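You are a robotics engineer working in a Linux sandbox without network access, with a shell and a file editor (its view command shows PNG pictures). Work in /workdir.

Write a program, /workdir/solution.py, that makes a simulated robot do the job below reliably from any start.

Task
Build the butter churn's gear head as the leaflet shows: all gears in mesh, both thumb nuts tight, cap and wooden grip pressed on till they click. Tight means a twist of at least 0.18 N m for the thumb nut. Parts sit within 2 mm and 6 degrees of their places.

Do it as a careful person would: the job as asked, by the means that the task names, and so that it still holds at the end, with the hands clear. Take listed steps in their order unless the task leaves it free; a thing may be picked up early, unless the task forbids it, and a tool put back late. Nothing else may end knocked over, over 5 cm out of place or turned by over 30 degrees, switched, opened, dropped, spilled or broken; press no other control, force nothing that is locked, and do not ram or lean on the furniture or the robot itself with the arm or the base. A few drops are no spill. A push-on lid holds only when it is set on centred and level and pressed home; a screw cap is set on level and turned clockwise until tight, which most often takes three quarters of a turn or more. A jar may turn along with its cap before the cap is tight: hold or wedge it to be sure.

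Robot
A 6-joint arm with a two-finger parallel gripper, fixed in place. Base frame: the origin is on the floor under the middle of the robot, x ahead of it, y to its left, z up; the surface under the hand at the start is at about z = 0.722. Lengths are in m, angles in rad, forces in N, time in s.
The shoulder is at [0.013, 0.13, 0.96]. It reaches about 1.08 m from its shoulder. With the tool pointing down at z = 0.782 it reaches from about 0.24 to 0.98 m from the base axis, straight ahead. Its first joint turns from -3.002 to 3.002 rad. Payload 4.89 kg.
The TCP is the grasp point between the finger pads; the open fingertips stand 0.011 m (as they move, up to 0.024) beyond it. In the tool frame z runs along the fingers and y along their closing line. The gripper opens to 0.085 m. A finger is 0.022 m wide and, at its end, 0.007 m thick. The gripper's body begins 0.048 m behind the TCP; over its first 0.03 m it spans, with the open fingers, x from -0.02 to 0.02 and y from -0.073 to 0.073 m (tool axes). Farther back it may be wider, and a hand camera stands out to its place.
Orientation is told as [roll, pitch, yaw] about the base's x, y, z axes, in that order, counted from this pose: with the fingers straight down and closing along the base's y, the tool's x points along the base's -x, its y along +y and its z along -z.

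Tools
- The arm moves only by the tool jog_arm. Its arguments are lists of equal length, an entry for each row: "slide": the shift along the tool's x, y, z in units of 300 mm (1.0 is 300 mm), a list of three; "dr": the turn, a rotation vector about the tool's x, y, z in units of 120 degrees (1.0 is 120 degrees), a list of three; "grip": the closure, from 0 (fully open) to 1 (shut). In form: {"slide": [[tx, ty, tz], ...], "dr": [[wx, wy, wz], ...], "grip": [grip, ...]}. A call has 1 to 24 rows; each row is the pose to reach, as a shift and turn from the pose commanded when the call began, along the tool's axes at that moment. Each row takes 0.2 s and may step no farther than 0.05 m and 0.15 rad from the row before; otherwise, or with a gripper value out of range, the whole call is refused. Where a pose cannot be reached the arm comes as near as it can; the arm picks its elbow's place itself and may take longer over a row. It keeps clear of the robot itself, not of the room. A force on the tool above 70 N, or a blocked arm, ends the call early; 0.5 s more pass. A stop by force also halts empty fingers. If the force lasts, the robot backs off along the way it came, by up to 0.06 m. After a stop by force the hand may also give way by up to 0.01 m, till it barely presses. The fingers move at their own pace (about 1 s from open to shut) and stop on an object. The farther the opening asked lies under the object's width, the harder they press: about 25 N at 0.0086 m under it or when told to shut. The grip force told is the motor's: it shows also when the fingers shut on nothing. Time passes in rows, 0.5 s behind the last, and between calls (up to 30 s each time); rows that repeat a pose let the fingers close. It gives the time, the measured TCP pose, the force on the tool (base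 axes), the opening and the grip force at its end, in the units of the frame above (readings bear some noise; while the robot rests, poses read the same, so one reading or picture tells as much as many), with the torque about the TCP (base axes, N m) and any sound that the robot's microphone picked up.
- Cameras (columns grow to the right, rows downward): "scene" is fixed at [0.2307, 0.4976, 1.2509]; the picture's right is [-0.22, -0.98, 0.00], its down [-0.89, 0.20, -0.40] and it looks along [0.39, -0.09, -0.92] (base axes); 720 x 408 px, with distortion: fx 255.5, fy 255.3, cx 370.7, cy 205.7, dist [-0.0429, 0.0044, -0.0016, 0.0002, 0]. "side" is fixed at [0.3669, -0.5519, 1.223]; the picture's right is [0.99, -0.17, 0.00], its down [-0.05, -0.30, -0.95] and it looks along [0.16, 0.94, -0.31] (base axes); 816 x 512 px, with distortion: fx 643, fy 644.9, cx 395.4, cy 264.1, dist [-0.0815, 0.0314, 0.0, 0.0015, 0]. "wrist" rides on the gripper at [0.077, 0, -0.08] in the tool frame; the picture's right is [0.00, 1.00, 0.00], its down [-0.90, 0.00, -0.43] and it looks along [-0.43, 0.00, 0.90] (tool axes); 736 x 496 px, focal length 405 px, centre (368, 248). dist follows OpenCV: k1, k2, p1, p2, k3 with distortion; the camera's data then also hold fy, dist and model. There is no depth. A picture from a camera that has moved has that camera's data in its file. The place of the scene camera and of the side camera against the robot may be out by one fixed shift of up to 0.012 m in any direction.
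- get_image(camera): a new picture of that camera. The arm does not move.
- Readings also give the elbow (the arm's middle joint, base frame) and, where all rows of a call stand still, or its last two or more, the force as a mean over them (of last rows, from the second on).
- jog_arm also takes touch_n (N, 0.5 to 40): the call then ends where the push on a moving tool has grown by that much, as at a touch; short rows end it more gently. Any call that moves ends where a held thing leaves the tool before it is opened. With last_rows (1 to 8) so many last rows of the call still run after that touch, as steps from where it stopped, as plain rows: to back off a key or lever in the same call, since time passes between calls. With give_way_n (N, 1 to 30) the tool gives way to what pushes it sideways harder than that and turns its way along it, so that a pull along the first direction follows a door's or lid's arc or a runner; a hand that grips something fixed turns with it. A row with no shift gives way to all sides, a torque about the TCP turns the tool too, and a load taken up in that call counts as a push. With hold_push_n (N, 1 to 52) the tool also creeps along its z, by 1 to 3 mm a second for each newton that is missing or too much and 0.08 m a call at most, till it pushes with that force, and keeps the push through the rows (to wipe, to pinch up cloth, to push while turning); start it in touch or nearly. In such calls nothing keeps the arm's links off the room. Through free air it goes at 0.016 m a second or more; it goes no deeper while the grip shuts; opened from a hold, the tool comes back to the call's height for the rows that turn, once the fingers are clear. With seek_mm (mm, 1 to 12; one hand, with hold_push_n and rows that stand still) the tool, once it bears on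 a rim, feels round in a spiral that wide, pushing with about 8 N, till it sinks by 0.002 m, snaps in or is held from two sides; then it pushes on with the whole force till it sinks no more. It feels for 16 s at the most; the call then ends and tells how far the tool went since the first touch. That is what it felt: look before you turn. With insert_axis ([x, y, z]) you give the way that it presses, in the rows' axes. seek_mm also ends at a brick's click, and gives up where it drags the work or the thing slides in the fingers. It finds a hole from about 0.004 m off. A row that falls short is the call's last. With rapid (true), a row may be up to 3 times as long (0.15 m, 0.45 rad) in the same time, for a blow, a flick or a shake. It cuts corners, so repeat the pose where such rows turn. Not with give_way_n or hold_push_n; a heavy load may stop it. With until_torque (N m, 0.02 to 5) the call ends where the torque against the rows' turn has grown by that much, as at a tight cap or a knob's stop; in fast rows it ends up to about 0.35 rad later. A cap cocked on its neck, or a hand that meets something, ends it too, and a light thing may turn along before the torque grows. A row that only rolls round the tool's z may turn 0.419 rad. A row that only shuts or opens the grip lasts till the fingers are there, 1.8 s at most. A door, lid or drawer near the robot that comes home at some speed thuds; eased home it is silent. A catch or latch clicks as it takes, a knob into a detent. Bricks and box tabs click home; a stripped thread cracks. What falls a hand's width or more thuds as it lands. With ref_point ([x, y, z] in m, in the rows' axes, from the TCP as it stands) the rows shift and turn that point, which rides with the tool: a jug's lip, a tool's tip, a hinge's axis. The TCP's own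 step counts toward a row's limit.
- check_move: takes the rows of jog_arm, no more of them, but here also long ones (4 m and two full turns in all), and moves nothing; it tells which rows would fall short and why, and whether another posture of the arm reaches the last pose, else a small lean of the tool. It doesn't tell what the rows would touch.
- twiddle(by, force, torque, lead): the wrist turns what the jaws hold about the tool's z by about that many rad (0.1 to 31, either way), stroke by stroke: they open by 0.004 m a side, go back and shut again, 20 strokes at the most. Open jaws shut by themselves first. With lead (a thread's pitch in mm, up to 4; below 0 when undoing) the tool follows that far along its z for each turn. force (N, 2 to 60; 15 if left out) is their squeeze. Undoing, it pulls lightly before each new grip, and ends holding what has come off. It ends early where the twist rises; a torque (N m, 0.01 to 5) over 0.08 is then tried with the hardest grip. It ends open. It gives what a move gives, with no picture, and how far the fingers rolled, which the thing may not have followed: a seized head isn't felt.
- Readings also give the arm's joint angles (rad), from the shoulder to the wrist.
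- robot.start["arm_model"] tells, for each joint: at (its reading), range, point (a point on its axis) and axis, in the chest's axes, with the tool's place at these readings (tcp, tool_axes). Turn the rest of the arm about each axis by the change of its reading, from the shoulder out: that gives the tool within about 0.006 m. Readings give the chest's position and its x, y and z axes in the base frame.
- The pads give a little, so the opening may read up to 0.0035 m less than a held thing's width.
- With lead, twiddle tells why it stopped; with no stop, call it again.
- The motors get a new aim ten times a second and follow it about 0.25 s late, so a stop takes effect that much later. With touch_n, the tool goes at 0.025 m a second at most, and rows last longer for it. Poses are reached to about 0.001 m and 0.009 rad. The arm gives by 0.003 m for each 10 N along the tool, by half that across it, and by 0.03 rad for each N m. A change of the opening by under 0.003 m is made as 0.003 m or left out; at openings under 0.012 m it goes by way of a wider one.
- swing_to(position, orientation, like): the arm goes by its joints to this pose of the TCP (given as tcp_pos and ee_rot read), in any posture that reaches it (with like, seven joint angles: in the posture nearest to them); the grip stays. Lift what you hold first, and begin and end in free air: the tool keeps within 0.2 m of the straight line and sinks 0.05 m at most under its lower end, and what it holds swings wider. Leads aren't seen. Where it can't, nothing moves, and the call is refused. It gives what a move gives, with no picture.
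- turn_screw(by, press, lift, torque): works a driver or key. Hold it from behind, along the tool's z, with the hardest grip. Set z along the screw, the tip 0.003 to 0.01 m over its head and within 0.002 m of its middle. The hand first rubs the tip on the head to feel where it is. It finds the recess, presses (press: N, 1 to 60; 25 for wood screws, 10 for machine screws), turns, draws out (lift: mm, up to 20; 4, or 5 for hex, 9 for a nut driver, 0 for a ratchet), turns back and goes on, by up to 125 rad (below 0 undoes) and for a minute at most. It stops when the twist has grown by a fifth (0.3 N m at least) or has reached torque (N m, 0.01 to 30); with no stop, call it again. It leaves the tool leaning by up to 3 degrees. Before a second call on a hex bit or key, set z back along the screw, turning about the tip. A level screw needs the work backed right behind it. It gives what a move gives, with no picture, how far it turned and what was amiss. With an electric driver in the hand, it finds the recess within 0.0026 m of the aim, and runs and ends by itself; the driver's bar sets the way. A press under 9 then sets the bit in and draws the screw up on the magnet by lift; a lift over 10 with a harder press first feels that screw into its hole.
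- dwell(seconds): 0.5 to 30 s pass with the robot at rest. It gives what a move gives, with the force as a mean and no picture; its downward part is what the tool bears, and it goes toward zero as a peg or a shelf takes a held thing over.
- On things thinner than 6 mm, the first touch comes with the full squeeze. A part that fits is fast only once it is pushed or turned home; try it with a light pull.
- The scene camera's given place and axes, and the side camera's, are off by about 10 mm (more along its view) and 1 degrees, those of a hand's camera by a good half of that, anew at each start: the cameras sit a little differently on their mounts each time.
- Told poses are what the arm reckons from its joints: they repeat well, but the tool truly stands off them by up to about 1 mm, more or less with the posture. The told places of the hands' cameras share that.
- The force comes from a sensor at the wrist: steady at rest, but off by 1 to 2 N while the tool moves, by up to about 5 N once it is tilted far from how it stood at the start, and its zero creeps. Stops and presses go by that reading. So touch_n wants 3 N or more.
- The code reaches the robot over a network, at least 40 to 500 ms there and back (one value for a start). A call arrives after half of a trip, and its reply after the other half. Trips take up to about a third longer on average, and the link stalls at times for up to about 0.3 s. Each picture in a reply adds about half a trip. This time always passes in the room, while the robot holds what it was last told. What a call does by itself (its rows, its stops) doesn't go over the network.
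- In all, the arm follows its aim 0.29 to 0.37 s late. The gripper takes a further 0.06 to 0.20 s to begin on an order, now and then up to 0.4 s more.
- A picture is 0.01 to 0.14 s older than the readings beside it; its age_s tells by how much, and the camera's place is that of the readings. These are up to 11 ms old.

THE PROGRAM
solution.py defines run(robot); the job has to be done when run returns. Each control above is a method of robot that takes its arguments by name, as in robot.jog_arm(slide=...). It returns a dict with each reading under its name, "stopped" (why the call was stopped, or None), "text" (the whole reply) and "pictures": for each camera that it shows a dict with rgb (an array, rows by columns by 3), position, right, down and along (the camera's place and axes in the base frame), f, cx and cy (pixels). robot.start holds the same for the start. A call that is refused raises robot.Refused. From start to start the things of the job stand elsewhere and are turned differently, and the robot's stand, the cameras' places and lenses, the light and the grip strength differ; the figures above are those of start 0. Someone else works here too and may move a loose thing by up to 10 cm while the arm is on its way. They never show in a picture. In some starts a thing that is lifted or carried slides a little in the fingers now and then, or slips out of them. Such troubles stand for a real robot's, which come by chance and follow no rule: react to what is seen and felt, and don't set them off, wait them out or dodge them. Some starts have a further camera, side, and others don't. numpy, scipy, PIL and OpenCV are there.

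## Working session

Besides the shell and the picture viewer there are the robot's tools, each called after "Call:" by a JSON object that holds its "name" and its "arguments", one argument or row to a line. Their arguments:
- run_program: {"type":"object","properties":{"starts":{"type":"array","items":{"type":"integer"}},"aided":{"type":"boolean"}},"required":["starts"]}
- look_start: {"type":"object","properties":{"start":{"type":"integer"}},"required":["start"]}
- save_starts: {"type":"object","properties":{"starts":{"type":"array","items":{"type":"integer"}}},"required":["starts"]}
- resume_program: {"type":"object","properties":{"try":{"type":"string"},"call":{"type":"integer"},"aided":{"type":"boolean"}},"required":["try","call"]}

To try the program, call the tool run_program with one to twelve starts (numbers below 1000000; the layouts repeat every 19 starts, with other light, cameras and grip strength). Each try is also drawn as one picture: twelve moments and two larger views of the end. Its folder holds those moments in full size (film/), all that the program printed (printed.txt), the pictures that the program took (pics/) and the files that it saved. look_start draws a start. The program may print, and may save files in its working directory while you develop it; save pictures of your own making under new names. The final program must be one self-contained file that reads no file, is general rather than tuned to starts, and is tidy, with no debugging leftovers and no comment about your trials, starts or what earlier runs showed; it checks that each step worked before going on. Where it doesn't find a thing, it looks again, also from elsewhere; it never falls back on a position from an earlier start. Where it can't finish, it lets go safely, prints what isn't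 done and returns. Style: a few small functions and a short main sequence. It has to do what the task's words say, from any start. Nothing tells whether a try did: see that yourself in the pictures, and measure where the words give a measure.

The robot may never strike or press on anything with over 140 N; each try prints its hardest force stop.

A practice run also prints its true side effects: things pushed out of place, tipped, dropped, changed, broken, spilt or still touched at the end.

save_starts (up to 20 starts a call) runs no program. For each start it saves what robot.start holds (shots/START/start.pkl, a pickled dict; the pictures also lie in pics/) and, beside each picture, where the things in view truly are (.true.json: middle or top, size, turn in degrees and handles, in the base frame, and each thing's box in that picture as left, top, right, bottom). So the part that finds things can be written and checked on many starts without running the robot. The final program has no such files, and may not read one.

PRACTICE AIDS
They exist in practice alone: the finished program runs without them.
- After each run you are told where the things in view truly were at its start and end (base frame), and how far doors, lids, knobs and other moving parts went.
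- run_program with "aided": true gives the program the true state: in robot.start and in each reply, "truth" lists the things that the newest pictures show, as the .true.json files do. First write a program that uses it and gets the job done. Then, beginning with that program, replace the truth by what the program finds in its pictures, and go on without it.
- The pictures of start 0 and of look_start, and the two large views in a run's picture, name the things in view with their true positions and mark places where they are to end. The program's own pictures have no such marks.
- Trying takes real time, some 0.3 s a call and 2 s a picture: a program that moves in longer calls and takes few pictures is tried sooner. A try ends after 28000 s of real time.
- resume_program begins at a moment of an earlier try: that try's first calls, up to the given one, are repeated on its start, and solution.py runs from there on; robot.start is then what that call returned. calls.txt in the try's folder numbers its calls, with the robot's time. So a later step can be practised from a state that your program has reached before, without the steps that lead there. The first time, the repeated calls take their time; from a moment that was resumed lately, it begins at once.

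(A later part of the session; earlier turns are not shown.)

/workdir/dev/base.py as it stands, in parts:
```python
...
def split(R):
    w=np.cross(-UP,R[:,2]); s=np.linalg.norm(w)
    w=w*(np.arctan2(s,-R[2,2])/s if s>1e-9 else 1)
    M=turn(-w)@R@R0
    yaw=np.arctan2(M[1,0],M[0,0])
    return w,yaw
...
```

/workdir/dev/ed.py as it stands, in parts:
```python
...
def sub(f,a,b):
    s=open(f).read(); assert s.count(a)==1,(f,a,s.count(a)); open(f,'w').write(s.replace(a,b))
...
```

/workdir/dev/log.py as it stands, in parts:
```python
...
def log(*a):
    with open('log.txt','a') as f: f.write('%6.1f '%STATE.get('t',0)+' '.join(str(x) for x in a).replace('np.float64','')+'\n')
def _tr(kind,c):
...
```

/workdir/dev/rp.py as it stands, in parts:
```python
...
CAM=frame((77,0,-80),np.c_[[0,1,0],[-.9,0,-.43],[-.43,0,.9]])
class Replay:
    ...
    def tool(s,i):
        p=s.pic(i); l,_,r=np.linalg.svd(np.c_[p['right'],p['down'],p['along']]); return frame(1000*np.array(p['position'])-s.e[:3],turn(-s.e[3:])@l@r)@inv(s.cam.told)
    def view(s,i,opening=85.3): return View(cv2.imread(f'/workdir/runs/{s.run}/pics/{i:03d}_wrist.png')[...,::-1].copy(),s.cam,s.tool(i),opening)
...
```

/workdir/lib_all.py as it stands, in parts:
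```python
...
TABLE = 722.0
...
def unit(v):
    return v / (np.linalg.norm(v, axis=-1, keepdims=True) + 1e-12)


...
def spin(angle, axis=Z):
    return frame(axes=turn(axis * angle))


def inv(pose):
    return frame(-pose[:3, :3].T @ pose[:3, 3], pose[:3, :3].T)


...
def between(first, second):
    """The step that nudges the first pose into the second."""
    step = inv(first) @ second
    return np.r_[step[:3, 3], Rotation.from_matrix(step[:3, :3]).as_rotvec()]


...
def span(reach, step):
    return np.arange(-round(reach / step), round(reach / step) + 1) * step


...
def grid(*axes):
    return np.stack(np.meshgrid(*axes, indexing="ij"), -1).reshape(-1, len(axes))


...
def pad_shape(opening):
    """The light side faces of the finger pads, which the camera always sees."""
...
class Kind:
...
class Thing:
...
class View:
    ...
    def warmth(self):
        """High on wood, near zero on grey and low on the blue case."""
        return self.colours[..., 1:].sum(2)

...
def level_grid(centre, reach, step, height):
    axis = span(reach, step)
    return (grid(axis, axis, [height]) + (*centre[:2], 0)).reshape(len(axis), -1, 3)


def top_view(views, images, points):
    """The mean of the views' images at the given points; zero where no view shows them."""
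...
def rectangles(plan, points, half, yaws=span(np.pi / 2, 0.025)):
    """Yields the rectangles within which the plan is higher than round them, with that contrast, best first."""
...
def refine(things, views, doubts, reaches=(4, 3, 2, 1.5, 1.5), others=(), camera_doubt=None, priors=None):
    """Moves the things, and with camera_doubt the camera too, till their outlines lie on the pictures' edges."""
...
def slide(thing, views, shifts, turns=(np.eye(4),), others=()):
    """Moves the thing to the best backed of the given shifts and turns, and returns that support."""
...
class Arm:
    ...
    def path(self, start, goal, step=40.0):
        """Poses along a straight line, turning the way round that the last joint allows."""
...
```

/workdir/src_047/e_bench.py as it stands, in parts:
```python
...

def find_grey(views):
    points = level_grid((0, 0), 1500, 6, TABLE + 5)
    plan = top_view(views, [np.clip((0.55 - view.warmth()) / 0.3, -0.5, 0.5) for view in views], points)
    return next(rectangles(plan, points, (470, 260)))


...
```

```bash
cd /workdir; cat src/h_work.py
```

```text
# ---------------------------------------------------------------- handling a part

def reach_for(bench, part, tool, views=()):
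    """Brings the open fingers round the part, after a last look at it. Returns the hold."""
    arm, kind, hold = bench.arm, part.kind, inv(part.pose) @ tool
    bench.travel(backed(tool, 60))
    arm.set_opening(max(part.waist.width + 11, 50))
    view, shifted = bench.look(), Thing(kind, part.pose)
    others = [other for other in bench.all_parts() if other.kind is not kind and np.linalg.norm(other.middle - part.middle) < 70]
    if slide(shifted, [view], grid(span(8, 0.5), span(8, 0.5), [0]), others=others) < 0.55 * sure_support(kind):
        raise Trouble(f"the {kind.name} is not where it was")
    if np.linalg.norm(shifted.middle - part.middle) > 2.5:
        part.pose, views = shifted.pose, ()
    refine([part], [view, *views], [[2, 2, 0.7, 0.01, 0.01, 0.02]], (2, 1.5), others)
    refine([part], [view], [[1, 1, 0.1, 0.002, 0.002, 0.01]], (2, 1.5), others)
    arm.set_opening(part.waist.width + 11)
    tool = part.pose @ hold
    arm.go(backed(tool, 30))
    if not arm.move(tool, step=5, touch_n=6):
        short = between(arm.pose, tool)[2]
        arm.move(backed(arm.pose, 1.2 if short < 3 else 40))
        if short >= 3:
            raise Trouble(f"the fingers met something beside the {kind.name}")
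    return hold


def take(bench, part, tool, views=()):
    """Grips the loose part and lifts it."""
    arm, hold = bench.arm, reach_for(bench, part, tool, views)
    arm.set_opening(0)
    if abs(arm.opening - part.waist.width + 0.5) > 3:
        let_go(bench, max(arm.opening, part.waist.width))
        raise Trouble(f"the fingers missed the {part.kind.name}")
    bench.parts.remove(part)
    bench.held = Thing(part.kind, frame(between(arm.pose, part.pose @ hold)[:3] * (1, 0, 1)) @ inv(hold), True, part.way)
    arm.go(frame(20 * Z) @ arm.aim, frame(60 * Z) @ arm.aim, step=15)


def let_go(bench, width):
    """Opens the fingers a little and draws them back."""
    arm, bench.held = bench.arm, None
    arm.set_opening(width + 10)
    arm.move(backed(arm.aim, 25), backed(arm.aim, 60), step=15)


def measure_hold(bench, view):
    """Finds how the held part sits in the fingers now. One view tells little of depth, so the plainest change is favoured."""
    held = bench.held
    if bench.arm.opening < EMPTY:
        raise Trouble(f"the {held.kind.name} has slipped out")
    sunk, skewed = Thing(held.kind, held.pose, True), Thing(held.kind, held.pose, True)
    pivot = inv(held.pose) @ frame(Z * (finger_length(held.waist.width) - 9))
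    slide(sunk, [view], np.outer(np.arange(0, 10, 0.3), view.tool[2, :3] * (-1, 0, -1)))
    swings = [pivot @ spin(angle, Y) @ inv(pivot) for angle in span(0.3, 0.04)]
    slide(skewed, [view], grid(span(9, 0.6), [0], span(9, 0.6)), swings)
    doubt = np.array([0.8, 1, 0.8, 0.02, 0.02, 0.01 + 0.1 * (held.kind.teeth > 0)])
    refine([held, sunk], [view], [doubt, doubt])
    refine([skewed], [view], [3 * doubt], (3, 2, 2, 1.5, 1.5, 1.5))
    guesses = held, sunk, skewed
    held.pose = guesses[np.argmax(np.hstack([support(guess, [view]) for guess in guesses]) - (0, 0.07, 0.22))].pose


def resting_goals(bench, kind, drops=(0, 4)):
    """Poses in which such a part may be let go on a free patch of the board, each with a cost."""
    if kind is BRIDGE:
        return [(0, bench.board.pose @ BRIDGE_ON_BOARD @ spin(end)) for end in (0, np.pi)]
    points = apply(bench.board.pose, grid(span(330, 30), np.arange(-210, -20, 30), [9]))
    merits = np.minimum(bench.space(points), 90 + kind.size[0] / 2) - 0.1 * abs(np.hypot(*points.T[:2]) - 620)
    spot = frame(points[merits.argmax()])
    steady = 1.15 if kind.teeth else 0.75 * np.arctan2(kind.size[0], kind.size[2])    # from there it falls back upright
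    lying = 2.3 if kind.teeth else np.pi / 2
    tilts = [0] if kind.ways == 2 else [*span(steady, steady / 2), -lying, lying, np.pi]
    poses = [(abs(tilt), bench.settle(Thing(kind, spot @ spin(yaw) @ spin(tilt, Y) @ frame(-kind.middle))).pose)
             for tilt, yaw in grid(tilts, circle(12))]
    return [(5 * tilt + 0.3 * drop, frame(drop * Z) @ pose) for tilt, pose in poses for drop in drops]


def set_down(bench):
    """Lays the held part on the board, upright if the hold allows."""
    arm, held = bench.arm, bench.held
    hold = spin(-heading_of(held.pose[2, :3]) * (held.kind.ways != 2)) @ inv(held.pose)
    _, tool = easiest(ranked(resting_goals(bench, held.kind, (0, 4, 8)), hold), open_hand(held.waist), bench.scene())
    if tool is None:
        raise Trouble(f"there is no place to lay the {held.kind.name} down")
    bench.travel(frame(65 * Z) @ tool)
    arm.move(tool, step=3, touch_n=5)
    bench.parts.append(bench.settle(held.moved(arm.pose)))
    let_go(bench, held.waist.width)


def touch(bench, spot, depth):
    """Lowers the shut fingertips along the spot's z till they bear on it, at most by that depth."""
    options = [(abs(np.sin(angle)), spot @ spin(angle)) for angle in circle(24)]
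    _, tool = easiest(ranked(options, frame(Z * (finger_length(0) + 4), DOWN)), hand_shape(0), bench.scene())
    if tool is None:
        raise Trouble("there is no room for the fingers")
    bench.arm.set_opening(0)
    bench.travel(backed(tool, 8))
    bench.arm.move(backed(tool, -depth), step=1.5, touch_n=5)


def drag_clear(bench, part):
    """Slides the part under the fingertips, by a free way, to where there is space round its waist."""
    arm, waist = bench.arm, (part.pose @ part.waist.pose)[:3, 3]
    shifts = np.array([turn(Z * angle) @ X * length for length, angle in grid((30, 45, 60, 80), circle(16))])
    sweeps = np.multiply.outer(np.linspace(0, 1, 9), shifts)[..., None, :] + apply(part.pose, part.kind.shape.skin)
    gaps = bench.scene(part).distance(sweeps + 4 * Z).min(2)
    space = np.minimum(bench.space(waist + shifts, part), part.waist.width / 2 + 40)
    shift = shifts[np.argmax(space + 4 * gaps.min(0) - 0.1 * np.linalg.norm(shifts, axis=1))]
    plumb = waist + np.outer(np.arange(40, -1, -0.5), Z)
    touch(bench, frame(plumb[np.argmax(part.kind.shape.distance(apply(inv(part.pose), plumb)) < 0)]), 8)
    arm.move(frame(shift) @ arm.aim, step=4, hold_push_n=8)
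    arm.move(backed(arm.aim, 15), backed(arm.aim, 60), step=10)
    part.pose = frame(shift) @ part.pose
    refind_case(bench)


def lay_out(bench, part, views):
    """Takes a part that cannot go to its pin from where it lies, and lays it down more handily."""
    for part.way in range(len(part.kind.waists)):
        grasp = plan(bench, part, resting_goals(bench, part.kind))
        if grasp:
            take(bench, part, grasp[0], views)
            return set_down(bench)
    drag_clear(bench, part)


def recover(bench, step=None):
    """Rises clear of what went wrong, finds the case anew and frees the hand."""
    arm, bench.detour = bench.arm, next(bench.detours)
    carried = bench.held and bench.held.moved(arm.pose)
    arm.rise(TABLE + 220)
    if carried and arm.opening < EMPTY:
        bench.held = None
        bench.parts.append(bench.settle(carried))
    refind_case(bench)
    if bench.held:
        set_down(bench)


def withdraw(bench):
    """Lets go of what the hand may still hold, where it is borne, and rises clear."""
    if bench.held:
        with suppress(Trouble):
            recover(bench)
    if bench.held:
        bench.arm.move(raised(bench.arm.aim, TABLE), touch_n=5)
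        let_go(bench, bench.held.waist.width)
    bench.arm.rise(TABLE + 300)


# ---------------------------------------------------------------- the steps

# Long parts catch on ledges, so they go down in stages, to these heights. The bridge's first is the drive gear's shoulder.
STAGES = {BRIDGE: (21.5, 0, 0, 0), CRANK: (0, 0)}


@dataclass(eq=False)
class Step:
    kind: Kind
    x: float              # along the case
    z: float              # above its plate
    rest: float = 0       # how far above its seat the part rests till it is screwed or pressed home
    fastened: bool = False

    def seat(self, bench):
        """The part's place, counted from the case."""
        if self.kind is GRIP:
            return fitted_pose(bench, CRANK) @ GRIP_ON_CRANK
        return frame((self.x, 0, PLATE + self.z))

    @property
    def lead(self):
        """How far above its seat the part meets the top of its pin."""
        return 23.3 if self.kind is GRIP else PIN_TOPS[AXLE if self.kind is BRIDGE else self.x] - PLATE - self.z


def fitted_pose(bench, kind):
    return next(part.pose for part in bench.fitted.values() if part.kind is kind)


def seat_goals(bench, step):
    """Poses in which the part may be let go on its pin, each with a cost."""
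    seat, turns = bench.case.pose @ step.seat(bench), circle({0: 24, 2: 1, 4: 4}[step.kind.ways])
    if step.kind is CRANK:
        turns = [wrap(heading_of(fitted_pose(bench, DRIVE)[:3, 0]), np.pi / 2)]
    drops = [drop for drop in (0, 4, 8) if drop == 0 or step.kind in TUBES and drop < step.lead - 5]
    return [(0.12 * drop + 0.3 * abs(np.sin(angle)) * (step.kind is not GRIP), seat @ frame(Z * (step.rest + drop)) @ spin(angle))
            for drop in drops for angle in turns]


def sight(bench, tool):
    """Measures the hold and the case from that pose. Returns False if the held part hides the case."""
    bench.travel(tool)
    view = bench.look()
    measure_hold(bench, view)
    return measure_case(bench, [view], [bench.held])


def ease_crank(bench):
    """Sets the held crank on its shoulder and lowers its arm till the socket bears it; dropped, it would spring off."""
    arm, crank = bench.arm, bench.held
    arm.move(frame(-3.5 * Z) @ arm.aim, step=1, touch_n=4)
    edge = arm.aim @ crank.pose @ frame(11.3 * X)
    droop = -edge[:3, 0] @ bench.case.pose[:3, 2]
    arm.move(frame(-0.6 * Z) @ edge @ spin(0.11 - droop, Y) @ inv(edge) @ arm.aim, step=1)
    arm.set_opening(CRANK.width - 2)


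def leave_on_pin(bench, step):
    if step.kind is CRANK:
        ease_crank(bench)
    bench.fitted[step] = bench.held.moved(inv(bench.case.pose) @ bench.arm.pose)
    let_go(bench, step.kind.width)


class Descent:
    """The held part's way down its pin to a goal, which counts from the case."""

    def __init__(self, bench, step, goal):
        self.bench, self.arm, self.kind, self.seat, self.goal = bench, bench.arm, step.kind, step.seat(bench), goal
        self.lead = step.lead - apply(inv(self.seat) @ goal, step.kind.shape.skin)[:, 2].min()

    def tool(self, height, twist=0.0):
        """The tool's pose when the part is that far above the goal."""
        part = self.seat @ frame(Z * height, turn(Z * twist)) @ inv(self.seat) @ self.goal
        return self.bench.case.pose @ part @ inv(self.bench.held.pose)

    @property
    def offset(self):
        part = inv(self.bench.case.pose) @ self.arm.pose @ self.bench.held.pose
        return (part - self.goal)[:3, 3] @ self.seat[:3, :3]

    @property
    def height(self):
        return self.offset[2]

    def lower(self, height, twist=0.0):
        return self.arm.move(self.tool(height, twist), step=1.5, touch_n=4.5 if self.kind in STAGES else 7)

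    def shake_down(self):
        """Works a long part past its ledges by short strokes to all sides, and yields to the push of the pins."""
        arm, unloaded = self.arm, self.arm.force
        for stage, reach in zip(STAGES.get(self.kind, ()), (1.8, 2.2, 2.6, 3)):
            self.lower(stage)
            if self.height > 1.5:
                middle = self.tool(max(stage, self.height - 1.2))
                arm.move(*(frame(reach * turn(Z * angle) @ X) @ middle for angle in 3 * circle(7)), middle, step=1)
                push = (arm.force - unloaded) @ self.bench.case.pose[:3, :3]
                self.goal = frame(GIVE * push * (1, 1, 0)) @ self.goal

    def slide_down(self):
        """Lowers the part; where it is held up, feels for the pin or turns it till it meshes."""
        arm, kind = self.arm, self.kind
        twist, twists = 0, cycle(np.array([0.5, 0.25, -0.25, -0.5]) * 2 * np.pi / (kind.teeth or 14))
        for _ in range(6):
            if self.lower(0, twist) or self.height < 2 or arm.opening < EMPTY:
                break
            if self.height > min(self.lead - 4, 14):
                down = arm.aim[:3, :3].T @ -(self.bench.case.pose @ self.seat)[:3, 2]
                arm.follow([arm.aim] * 4, hold_push_n=9, seek_mm=4, insert_axis=down.tolist())
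            elif kind.teeth or kind is CRANK:
                arm.move(self.tool(self.height + 1.5, twist), self.tool(self.height + 1.5, twist := next(twists)))
            else:
                break


def thread_on(bench, step, goal):
    """Slides the held part down its pin to the goal and lets go."""
    way = Descent(bench, step, goal)
    any(sight(bench, way.tool(way.lead + 45) @ frame(aside * Y)) for aside in (0, 80, -80))
    sight(bench, way.tool(way.lead + 9))
    bench.arm.latched = step.fastened = False
    bench.arm.go(way.tool(way.lead + 4))
    way.shake_down()
    way.slide_down()
    if step.kind in STAGES:
        measure_hold(bench, bench.look())    # it may have turned between the fingers instead of going down
    if way.height > (4 if step.kind in STAGES else way.lead - 4) or np.hypot(*way.offset[:2]) > 7:
        raise Trouble(f"the {step.kind.name} does not find its pin")
    leave_on_pin(bench, step)


def fit(bench, step):
    """Fetches the part, from its pin if it is stuck there, and puts it on its pin."""
    for _ in range(4):
        if step in bench.fitted:
            bench.parts.append(bench.fitted.pop(step).moved(bench.case.pose))
            part, views = bench.parts[-1], ()
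            bench.rebuild()
        else:
            part, views = locate(bench, step.kind)
        grasp = plan(bench, part, seat_goals(bench, step), 1.15)
        if grasp:
            goal = inv(bench.case.pose) @ grasp[1] @ inv(grasp[0]) @ part.pose
            take(bench, part, grasp[0], views)
            return thread_on(bench, step, goal)
        lay_out(bench, part, views)
    raise Trouble(f"the {step.kind.name} cannot be gripped as it lies")


def match_on_pin(bench, step, views, others):
    """The best backed pose of the step's part anywhere along its pin; a long part may hang askew there."""
    kind, part = step.kind, Thing(step.kind, bench.case.pose @ step.seat(bench))
    askew = {CRANK: grid(span(0.9, 0.03), (0.08, 0.14, 0.21, 0.28)), BRIDGE: grid(span(0.03, 0.015), span(0.21, 0.015))}
    turns = [spin(yaw) @ spin(droop, Y) for yaw, droop in askew[kind]] if kind in askew else phases(kind)
    slide(part, views, grid(span(1, 1), span(1, 1), np.arange(-1, step.lead)) @ part.pose[:3, :3].T, turns, others)
    refine([part], views, [[1, 1, 2, 0.05, 0.05, 0.05 if kind.ways or kind.teeth else 1e-4]], (3, 2, 1.5, 1.5), others)
    return part


def square_pose(drive, views, others):
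    """The pose of the drive gear's square, which a crank on it gives away."""
    square = Thing(SQUARE, drive.pose)
    slide(square, views, grid(span(0.5, 0.5), span(0.5, 0.5), span(1, 1)), [spin(yaw) for yaw in circle(45) / 4], others)
    return next((other for other in others if other.kind is CRANK), square).pose


def follow_train(bench, views, others):
    """Measures anew how the fitted gears and the crank are turned."""
    for step, part in bench.fitted.items():
        seen = part.moved(bench.case.pose)
        if step.kind is DRIVE:
            seen.pose = seen.pose @ spin(heading_of((inv(seen.pose) @ square_pose(seen, views, others))[:3, 0]))
        if step.kind.teeth:
            slide(seen, views, np.zeros((1, 3)), [spin(yaw) for yaw in span(np.pi, np.pi / 2) / step.kind.teeth], others)
            refine([seen], views, [[1e-3] * 5 + [0.03]], (1.5,), others)
        elif step.kind is CRANK:
            seen = match_on_pin(bench, step, views, others)
        part.pose = inv(bench.case.pose) @ seen.pose
    bench.rebuild()


def inspect(bench, step):
    """Looks at the step's pin and notes how the part sits on it, if it is there."""
    bench.arm.set_opening(WIDE_OPEN)
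    views = two_views(bench, apply(bench.case.pose @ step.seat(bench), step.kind.middle), pitch=-0.35)
    others = [bench.fitted.pop(step).moved(bench.case.pose)] if step in bench.fitted else []
    bench.rebuild()
    measure_case(bench, views, others)
    follow_train(bench, views, others)
    part = match_on_pin(bench, step, views, [bench.case])
    if support(part, views, others=[bench.case]) > 0.62 * sure_support(step.kind):
        bench.parts = [other for other in bench.parts if other.kind is not step.kind
                       or np.linalg.norm((other.middle - part.middle)[:2]) > 15]
        bench.fitted[step] = part.moved(inv(bench.case.pose))
    elif step.fastened:
        bench.fitted[step] = Thing(step.kind, step.seat(bench))
    bench.rebuild()


def straddle(bench, part, sinking=0):
    """Brings the open fingers round a part that is on its pin, with room for them to sink."""
    grasp = plan(bench, part, [(0, frame(-sinking * Z) @ pose) for pose in alike(part)], 0.01)
    if not grasp:
        raise Trouble(f"there is no room for the fingers at the {part.kind.name}")
    return reach_for(bench, part, grasp[0])


def tighten(bench, step):
    """Turns the thumb nut down till the wrist feels the torque."""
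    arm, nut = bench.arm, bench.fitted[step]
    straddle(bench, nut.moved(bench.case.pose), (nut.pose - step.seat(bench))[2, 3])
    for _ in range(8):
        arm.read(arm.robot.twiddle(by=12.5, lead=1.0, torque=TIGHT, force=15))
        arm.aim = arm.pose
        step.fastened = "rose to the torque" in (arm.reply["stopped"] or "")
        if arm.reply["stopped"]:
            break
    let_go(bench, NUT.width)


def press(bench, step):
    """Pushes the part home with the shut fingertips, harder and harder till it clicks."""
    arm = bench.arm
    touch(bench, bench.case.pose @ bench.fitted[step].pose @ frame(Z * step.kind.size[2]), step.lead)
    for force in (12, 20, 28, 36, 44, 52):
        arm.follow([arm.aim] * 8, hold_push_n=force)
        if arm.latched:
            break
    arm.move(backed(arm.aim, 15), backed(arm.aim, 50), step=5)
    step.fastened = arm.latched


def true_up(bench, step):
    """Lifts the crank level and turns it till it points along the bridge, taking up the play in its socket."""
    arm, crank, seat = bench.arm, bench.fitted[step].moved(bench.case.pose), bench.case.pose @ step.seat(bench)
    hold, (_, _, height, _, _, yaw) = straddle(bench, crank), between(seat, crank.pose)
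    stops = (height - 1, yaw), (0, yaw), (0, -0.06 * np.sign(yaw) * (abs(yaw) > 0.025)), (0, 0)
    poses = [crank.pose] + [seat @ frame(Z * z, turn(Z * angle)) for z, angle in stops]
    arm.set_opening(0)
    arm.follow([nudge(a, k * between(a, b)) @ hold for a, b in zip(poses, poses[1:]) for k in np.linspace(1 / 6, 1, 6)])
    bench.held = Thing(CRANK, inv(hold), True)
    leave_on_pin(bench, step)


def remedy(bench, step, fussy):
    """What has still to be done at the step, if anything."""
    if step not in bench.fitted:
        return fit
    _, _, height, _, droop, yaw = between(step.seat(bench), bench.fitted[step].pose)
    if height > step.rest + (5 if step.kind is CRANK else 2.5 if step.rest else 1.8):
        return fit
    if step.kind is CRANK:
        limits = (1.5, 0.1, 0.04) if fussy else (2, 0.11, 0.09)
        return true_up if (np.array([height, droop, abs(yaw)]) > limits).any() else None
    if step.kind is NUT:
        return tighten if height > 1.8 or not step.fastened else None
    return press if step.rest and not (step.fastened and bench.arm.latched) else None


def install(bench, step, action):
    """Begins with the action, if any, and works at the step till the pictures show that it is done."""
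    troubles, capped = Counter(), any(other.kind is CAP for other in bench.fitted)
    for attempt in range(20):
        try:
            if action:
                action(bench, step)
            inspect(bench, step)
            action = remedy(bench, step, attempt < 5 and not capped)
        except Trouble as trouble:
            troubles.update([str(trouble)])
            if max(troubles.values()) > 5:
                raise
            print(f"Trying again: {trouble}.")
            action = recover
        if not action:
            return bench.note_seated(step)
    raise Trouble(f"the {step.kind.name} is not in its place")


def leaflet_steps():
    """The steps in the leaflet's order, each with its first action. The push on the grip cocks the crank."""
    body = [Step(BUSH, AXLE, 0), Step(PINION, PIN_4, 0), Step(PINION, PIN_5, 0), Step(DOUBLE, PIN_3, 0),
            Step(DRIVE, AXLE, 11), Step(PILLAR, STUD_A, 0), Step(PILLAR, STUD_B, 0), Step(COLLAR, PIN_4, 17),
            Step(COLLAR, PIN_5, 17), Step(BRIDGE, 0, 32), Step(NUT, STUD_A, 38, 6), Step(NUT, STUD_B, 38, 6)]
    crank, grip, cap = Step(CRANK, AXLE, 56), Step(GRIP, AXLE + CRANK_ARM, 67.7, 1), Step(CAP, AXLE, 69.8, 0.8)
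    return [*((step, fit) for step in body), (crank, None), (grip, fit), (crank, true_up), (cap, fit), (crank, None), (cap, None)]


def run(robot):
    bench, steps = Bench(Arm(robot)), leaflet_steps()
    try:
        find_case(bench, find_board(bench))
        while steps:
            install(bench, *steps[0])
            steps.pop(0)
        print("The gear head is built.")
    except (Trouble, robot.Refused) as trouble:
        print(f"Stopped: {trouble}. Not done: {', '.join(step.kind.name for step in dict(steps))}.")
    withdraw(bench)
```

```bash
cd /workdir; cat src/g_grasp.py; cat src/d_arm.py
```

```text
# ---------------------------------------------------------------- choosing a grasp

@cache
def holds(waist):
    """Ways to hold the waist, best first: a cost, the end, the lean, the shift aside and the fingertips' bite."""
    table = grid((0, np.pi)[:1 + (waist.ways == 2)], span(3.1, 0.1), span(9, 3), np.arange(17))
    _, lean, aside, bite = table.T[..., None]
    band = np.arange(0.25, waist.length, 0.5) - waist.length / 2
    on_pad = (abs(band * np.sin(lean) + aside) < 10) & (abs(band * np.cos(lean) + bite - 18) < 17.5)
    contact = 0.5 * on_pad.sum(1, keepdims=True)
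    cost = abs(lean) + 0.15 * np.maximum(min(12, contact.max()) - contact, 0) + 0.06 * abs(aside) + 0.03 * abs(bite - 9)
    table = np.c_[cost, table][contact[:, 0] >= min(4.5, waist.length - 2.5)]
    return table[np.argsort(table[:, 0])]


def open_hand(waist):
    """The room that the hand takes up as it grips or frees the waist."""
    return hand_shape(round(waist.width + 3), 4)


def hold_pose(waist, end, lean, aside, bite):
    """The tool's pose in the part's frame."""
    return waist.pose @ spin(end) @ spin(lean, Y) @ frame((aside, 0, finger_length(waist.width) - bite), DOWN)


def alike(part):
    """The poses that the part might as well have, since it is the same all round or at both ends."""
    kind, pose = part.kind, part.pose
    if part.waist.ways:
        return [pose @ spin(angle) for angle in circle(4 if kind is DRIVE else 1)]
    ends = [pose, pose @ frame(Z * kind.size[2]) @ spin(np.pi, Y)][:1 + (kind in TUBES)]
    return [end @ spin(heading_of(end[2, :3]) * (part.tilt > 0.05) + angle) for end in ends for angle in circle(24)]


def ranked(options, hold):
    """For the part's poses, each with a cost: the costs and poses of the tool, the most upright first."""
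    tools = np.array([pose for _, pose in options]) @ hold
    tilts = np.arccos(np.clip(-tools[:, 2, 2], -1, 1))
    costs = np.array([cost for cost, _ in options]) + 2 * tilts ** 2
    return [(costs[k], tools[k]) for k in np.argsort(costs) if tilts[k] < 1.07]


def easiest(tools, hand, scene, limit=np.inf):
    """Of the ranked poses the easiest that is clear, with its whole cost; None if none stays under the limit."""
    best = None
    for cost, tool in tools:
        cost += 0.15 * abs(posture(tool)[1]) if cost < limit else 0
        room = clearances([tool], hand, scene)[0] if cost < limit else 0
        cost += 0.3 * max(3 - room, 0)
        if room > 1 and cost < limit and in_easy_reach(tool, hand, scene):
            limit, best = cost, tool
    return limit, best


def in_easy_reach(tool, hand, scene):
    """Whether the hand can come in along its fingers and go straight up again."""
    return posture(tool)[0] < FULL_STRETCH - 4 and clearances([backed(tool, 60), frame(60 * Z) @ tool], hand, scene).min() > 1


def spares(kind, hold, hand):
    """Whether the open hand clears the part itself."""
    return min(hand.distance(apply(inv(hold), kind.shape.skin)).min(), kind.shape.distance(apply(hold, hand.corners)).min()) > 1


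def plan(bench, part, goals, most_lean=np.pi):
    """The tool's poses for taking the part and for setting it at one of the goals; None if no hold suits both."""
    waist, starts = part.waist, [(0, pose) for pose in alike(part)]
    hand, scene = open_hand(waist), bench.scene(part)
    best, limit = None, np.inf
    for cost, *way in holds(waist)[abs(holds(waist)[:, 2]) <= most_lean]:
        if cost > limit:
            break
        hold = hold_pose(waist, *way)
        takings, settings = ranked(starts, hold), ranked(goals, hold)
        if takings and settings and cost + takings[0][0] + settings[0][0] < limit and spares(part.kind, hold, hand):
            taking, start = easiest(takings, hand, scene, limit - cost - settings[0][0])
            setting, end = (0, None) if start is None else easiest(settings, hand, scene, limit - cost - taking)
            if end is not None:
                best, limit = (start, end), cost + taking + setting - 0.25
    return best


# ---------------------------------------------------------------- the arm

def tool_axes(yaw, pitch=0.0):
    """Fingers down and turned by yaw; a pitch below zero swings them away from the camera."""
    return turn(Z * yaw) @ turn(Y * pitch) @ DOWN


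def lean_and_yaw(pose):
    lean = swing(-Z, pose[:3, 2])
    level = turn(-lean) @ pose[:3, :3] @ DOWN
    return lean, np.arctan2(level[1, 0], level[0, 0])


def posture(pose):
    """The arm's stretch, its last joint's angle and the middles of its wrist joints for a tool pose."""
    shoulder = np.array([60, 0, 960])
    wrist = pose[:3, 3] - 241.8 * pose[:3, 2] - shoulder
    heading = np.arctan2(wrist[1], wrist[0]) - np.arcsin(133.9 / max(np.hypot(*wrist[:2]), 134))
    across = np.array([-np.sin(heading), np.cos(heading), 0])
    back = unit(np.cross(across, pose[:3, 2]))
    forearm = wrist + 99.7 * back - 133.9 * across
    joints = shoulder + np.array([wrist, wrist + 99.7 * back, forearm])
    return np.linalg.norm(forearm), np.arctan2(-back @ pose[:3, 1], back @ pose[:3, 0]), joints


def reachable(pose):
    stretch, roll, _ = posture(pose)
    return 250 < stretch <= FULL_STRETCH and abs(roll) < 2.95


def raised(tool, height):
    """The tool's pose lifted to that height, and drawn in as far as the arm's reach demands."""
    tool = frame(Z * (height - tool[2, 3])) @ tool
    while posture(tool)[0] > FULL_STRETCH and np.hypot(*tool[:2, 3]) > 400:
        tool = frame(-5 * unit(tool[:3, 3] * (1, 1, 0))) @ tool
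    return tool


def backed(tool, distance):
    return tool @ frame(-distance * Z)


class Arm:
    """Moves the tool to poses in the base frame and takes pictures."""

    def __init__(self, robot):
        self.robot, self.closure, self.latched = robot, 0.0, False
        self.read(robot.start)
        self.aim = self.pose
        self.camera = Camera(robot.start["pictures"]["wrist"], self.pose)

    def read(self, reply):
        self.reply, self.opening, self.force = reply, 1000 * reply["gripper_width"], np.array(reply["ft_force"])
        self.pose = frame(1000 * np.array(reply["tcp_pos"]), Rotation.from_euler("xyz", reply["ee_rot"]).as_matrix() @ DOWN)
        for sound in re.findall("snap|click|pop", str(reply.get("heard"))):
            self.latched = sound != "pop"

    def aim_here(self):
        """Takes up the measured pose as the aim, but for a slight turn that is only the arm's give."""
        give = np.linalg.norm(between(self.aim, self.pose)[3:]) < 0.015 and "measured" not in (self.reply["stopped"] or "")
        self.aim = frame(self.pose[:3, 3], (self.aim if give else self.pose)[:3, :3])

    def follow(self, path, **options):
        """Runs through the poses; returns False if the move ended early."""
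        for rows in (path[first:first + 24] for first in range(0, len(path), 24)):
            steps = np.array([between(self.aim, pose) for pose in rows])
            self.read(self.robot.jog_arm(slide=(steps[:, :3] / 300).tolist(), dr=(steps[:, 3:] / np.radians(120)).tolist(),
                                         grip=[self.closure] * len(steps), **options))
            self.aim, miss = rows[-1], np.linalg.norm(between(rows[-1], self.pose)[:3])
            if self.reply["stopped"] or miss > 1.2:
                self.aim_here()
            if self.reply["stopped"] or miss > 6:
                return False
        return True

    def path(self, start, goal, step=40.0):
        """Poses along a straight line, turning the way round that the last joint allows."""
        (lean, yaw), (end_lean, end_yaw) = lean_and_yaw(start), lean_and_yaw(goal)
        roll = posture(start)[1] - posture(goal)[1]
        change, way = roll + wrap(end_yaw - yaw - roll), goal[:3, 3] - start[:3, 3]
        count = int(max(np.linalg.norm(way) / step, (abs(change) + np.linalg.norm(end_lean - lean)) / 0.14)) + 1
        return [frame(start[:3, 3] + k * way, turn(lean + k * (end_lean - lean)) @ tool_axes(yaw + k * change))
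                for k in np.arange(1, count + 1) / count]

    def move(self, *goals, step=40.0, **options):
        legs = [self.path(a, b, step) for a, b in zip((self.aim, *goals), goals)]
        return self.follow(sum(legs, []) + [goals[-1]], **options)

    def go(self, *goals, **options):
        """A move that should meet nothing; a near miss of the last goal is made up for."""
        if not self.move(*goals, **options):
            raise Trouble(f"the arm stopped on its way ({self.reply['stopped'] or 'out of reach'})")
        if self.aim is not goals[-1]:
            self.move(goals[-1])

    def rise(self, height):
        self.move(raised(self.aim, max(height, self.aim[2, 3])), step=20)

    def set_opening(self, opening):
        self.closure = float(np.clip(1 - opening / WIDE_OPEN, 0, 1))
        self.follow([self.aim] * 2)

    def look(self):
        reply = self.robot.get_image(camera="wrist")
        return View(reply["pictures"]["wrist"]["rgb"], self.camera, self.pose, self.opening)

    def viewpoint(self, target, yaw, pitch, distance):
        """The tool pose that has the target straight before the camera."""
        axes = tool_axes(yaw, pitch)
        return frame(target - axes @ apply(self.camera.pose, Z * distance), axes)
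```

```bash
cd /workdir; cat dev/ed.py; cat > /tmp/e1.py <<'EOF'
import sys; sys.path.insert(0,'dev')
from ed import *
sub('src/e_bench.py','''def find_grey(views):
    points = level_grid((0, 0), 1500, 6, TABLE + 5)
    plan = top_view(views, [np.clip((0.55 - view.warmth()) / 0.3, -0.5, 0.5) for view in views], points)
    return next(rectangles(plan, points, (470, 260)))
''','''def align_on_pads(views):
    """Shifts the camera from its told place till the finger pads are seen where they are. Returns the pads."""
    camera, pads = views[0].camera, Thing(Kind("pads", pad_shape(views[0].opening)), np.eye(4), True)
    camera.pose, sight = camera.told, unit(11 * X + 5 * Z - camera.told[:3, 3])
    slide(pads, views[-6::2], grid(span(18, 0.6), span(18, 0.6), span(24, 3)) @ [Y, np.cross(Y, sight), sight])
    refine([pads], views, [[3] * 3 + [1e-4] * 3])
    camera.pose, pads.pose = inv(pads.pose) @ camera.pose, np.eye(4)
    return pads


def find_grey(views, step=9):
    """The board's pose from its colour alone, and how well it stands out from the table."""
    points = level_grid((0, 0), 1500, step, TABLE + 5)
    plan = top_view(views, [np.clip((0.55 - view.warmth()) / 0.3, -0.5, 0.5) for view in views], points)
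    return next(rectangles(plan, points, (470, 260)))
''')
EOF
python3 /tmp/e1.py
cat > dev/p5.py <<'EOF'
from rp import *
import sys,time
for run in sorted(glob.glob('/workdir/runs/04[017]_start*'))[int(sys.argv[1]):]:
    run=run.split('/')[-1]
    R=Replay(run,told=CAM.copy())
    n=next((k for k,i in enumerate(R.ids) if k>0 and abs(R.tool(i)[2,3]-1130)>8),len(R.ids)); V=[R.view(i) for i in R.ids[1:n]]
    if n>15: V=V[:4]
    t=time.time()
    cam=V[0].camera
    f0=[find_grey(V,s)[0] for s in (6,9,12)]
    align_on_pads(V); base=cam.pose
    print(run,n,'raw',np.round(f0,2),between(cam.told,cam.pose)[:3].round(1),'first4',[round(float(find_grey(V[:4],s)[0]),2) for s in (9,12)],end=' | ')
    for e in (-1,0,1):
        cam.pose=base@spin(np.radians(e),X)
        print(e,np.round([find_grey(V,s)[0] for s in (6,9,12)],2),end=' ')
    print(round(time.time()-t,1))
EOF
./py dev/p5.py 0 2>&1 | sed 's/np.float64//g'
```

```text
import re
def sub(f,a,b):
    s=open(f).read(); assert s.count(a)==1,(f,a,s.count(a)); open(f,'w').write(s.replace(a,b))
def subfun(f,name,new):
    s=open(f).read(); m=re.search(r'^def %s\(.*?\n(?=\n\n\S|\n*\Z)'%name,s,re.S|re.M); assert m,name
    open(f,'w').write(s[:m.start()]+new.strip('\n')+'\n'+s[m.end():])
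040_start1007 5 raw [0.68 0.72 0.71] [-2.4  0.4  2.6] first4 [0.72, 0.71] | -1 [0.51 0.59 0.64] 0 [0.71 0.72 0.71] 1 [0.58 0.63 0.65] 11.1
040_start1008 5 raw [0.68 0.72 0.71] [-5.   1.9 -4.2] first4 [0.7, 0.73] | -1 [0.53 0.61 0.67] 0 [0.68 0.7  0.73] 1 [0.59 0.64 0.67] 11.4
040_start1009 5 raw [0.69 0.7  0.72] [ 7.2  1.2 -7.6] first4 [0.71, 0.73] | -1 [0.53 0.61 0.64] 0 [0.68 0.71 0.73] 1 [0.66 0.7  0.71] 11.9
040_start1010 5 raw [0.69 0.71 0.74] [-0.8  1.1 -3.5] first4 [0.7, 0.73] | -1 [0.5  0.58 0.64] 0 [0.68 0.7  0.73] 1 [0.64 0.69 0.69] 12.0
040_start1011 5 raw [0.71 0.74 0.73] [-1.   0.9 -0.7] first4 [0.74, 0.74] | -1 [0.62 0.68 0.71] 0 [0.71 0.74 0.74] 1 [0.55 0.62 0.65] 12.0
040_start1012 5 raw [0.63 0.67 0.7 ] [-3.9 -6.7 11. ] first4 [0.72, 0.72] | -1 [0.63 0.68 0.71] 0 [0.7  0.72 0.72] 1 [0.56 0.62 0.65] 11.4
041_start1013 5 raw [0.71 0.74 0.75] [-2.7 -3.8  3.6] first4 [0.73, 0.75] | -1 [0.64 0.69 0.73] 0 [0.71 0.73 0.75] 1 [0.59 0.67 0.69] 11.6
041_start1014 9 raw [0.65 0.69 0.71] [3.  1.3 8.6] first4 [0.38, 0.39] | -1 [0.59 0.65 0.69] 0 [0.66 0.7  0.71] 1 [0.51 0.6  0.64] 12.3
041_start1015 5 raw [0.64 0.69 0.73] [-1.5 -3.5  2.6] first4 [0.7, 0.74] | -1 [0.53 0.62 0.66] 0 [0.67 0.7  0.74] 1 [0.6  0.67 0.68] 12.4
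041_start1016 5 raw [0.66 0.71 0.73] [-0.6  6.4  2.2] first4 [0.71, 0.74] | -1 [0.62 0.68 0.71] 0 [0.69 0.71 0.74] 1 [0.54 0.63 0.67] 12.3
041_start1017 5 raw [0.7  0.73 0.75] [ 4.8 -3.3  0.8] first4 [0.74, 0.73] | -1 [0.59 0.64 0.69] 0 [0.72 0.74 0.73] 1 [0.59 0.66 0.68] 11.7
041_start1018 5 raw [0.68 0.71 0.71] [-1.4  3.   6.1] first4 [0.71, 0.71] | -1 [0.59 0.64 0.67] 0 [0.69 0.71 0.71] 1 [0.59 0.64 0.66] 11.5
047_start1019 21 raw [0.37 0.46 0.53] [-5.8 -0.5 11.9] first4 [0.55, 0.6] | -1 [0.37 0.42 0.49] 0 [0.47 0.55 0.6 ] 1 [0.62 0.64 0.66] 9.0
047_start1020 5 raw [0.66 0.68 0.69] [-3.3 -2.8 -0.9] first4 [0.69, 0.71] | -1 [0.51 0.58 0.64] 0 [0.66 0.69 0.71] 1 [0.64 0.67 0.68] 8.8
047_start1021 5 raw [0.66 0.68 0.71] [ 2.1  1.  -6. ] first4 [0.71, 0.74] | -1 [0.54 0.63 0.68] 0 [0.69 0.71 0.74] 1 [0.53 0.61 0.66] 8.9
047_start1022 5 raw [0.7  0.7  0.73] [-4.  -5.4  0.5] first4 [0.71, 0.73] | -1 [0.64 0.68 0.72] 0 [0.67 0.71 0.73] 1 [0.53 0.62 0.65] 9.0
047_start1023 5 raw [0.69 0.7  0.7 ] [-0.1 -2.6 -2.8] first4 [0.69, 0.69] | -1 [0.58 0.63 0.64] 0 [0.69 0.69 0.69] 1 [0.51 0.58 0.62] 9.5
047_start1024 13 raw [0.62 0.66 0.68] [-2.6 -1.7  3.1] first4 [0.31, 0.34] | -1 [0.46 0.55 0.6 ] 0 [0.66 0.67 0.7 ] 1 [0.62 0.66 0.67] 9.9
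```

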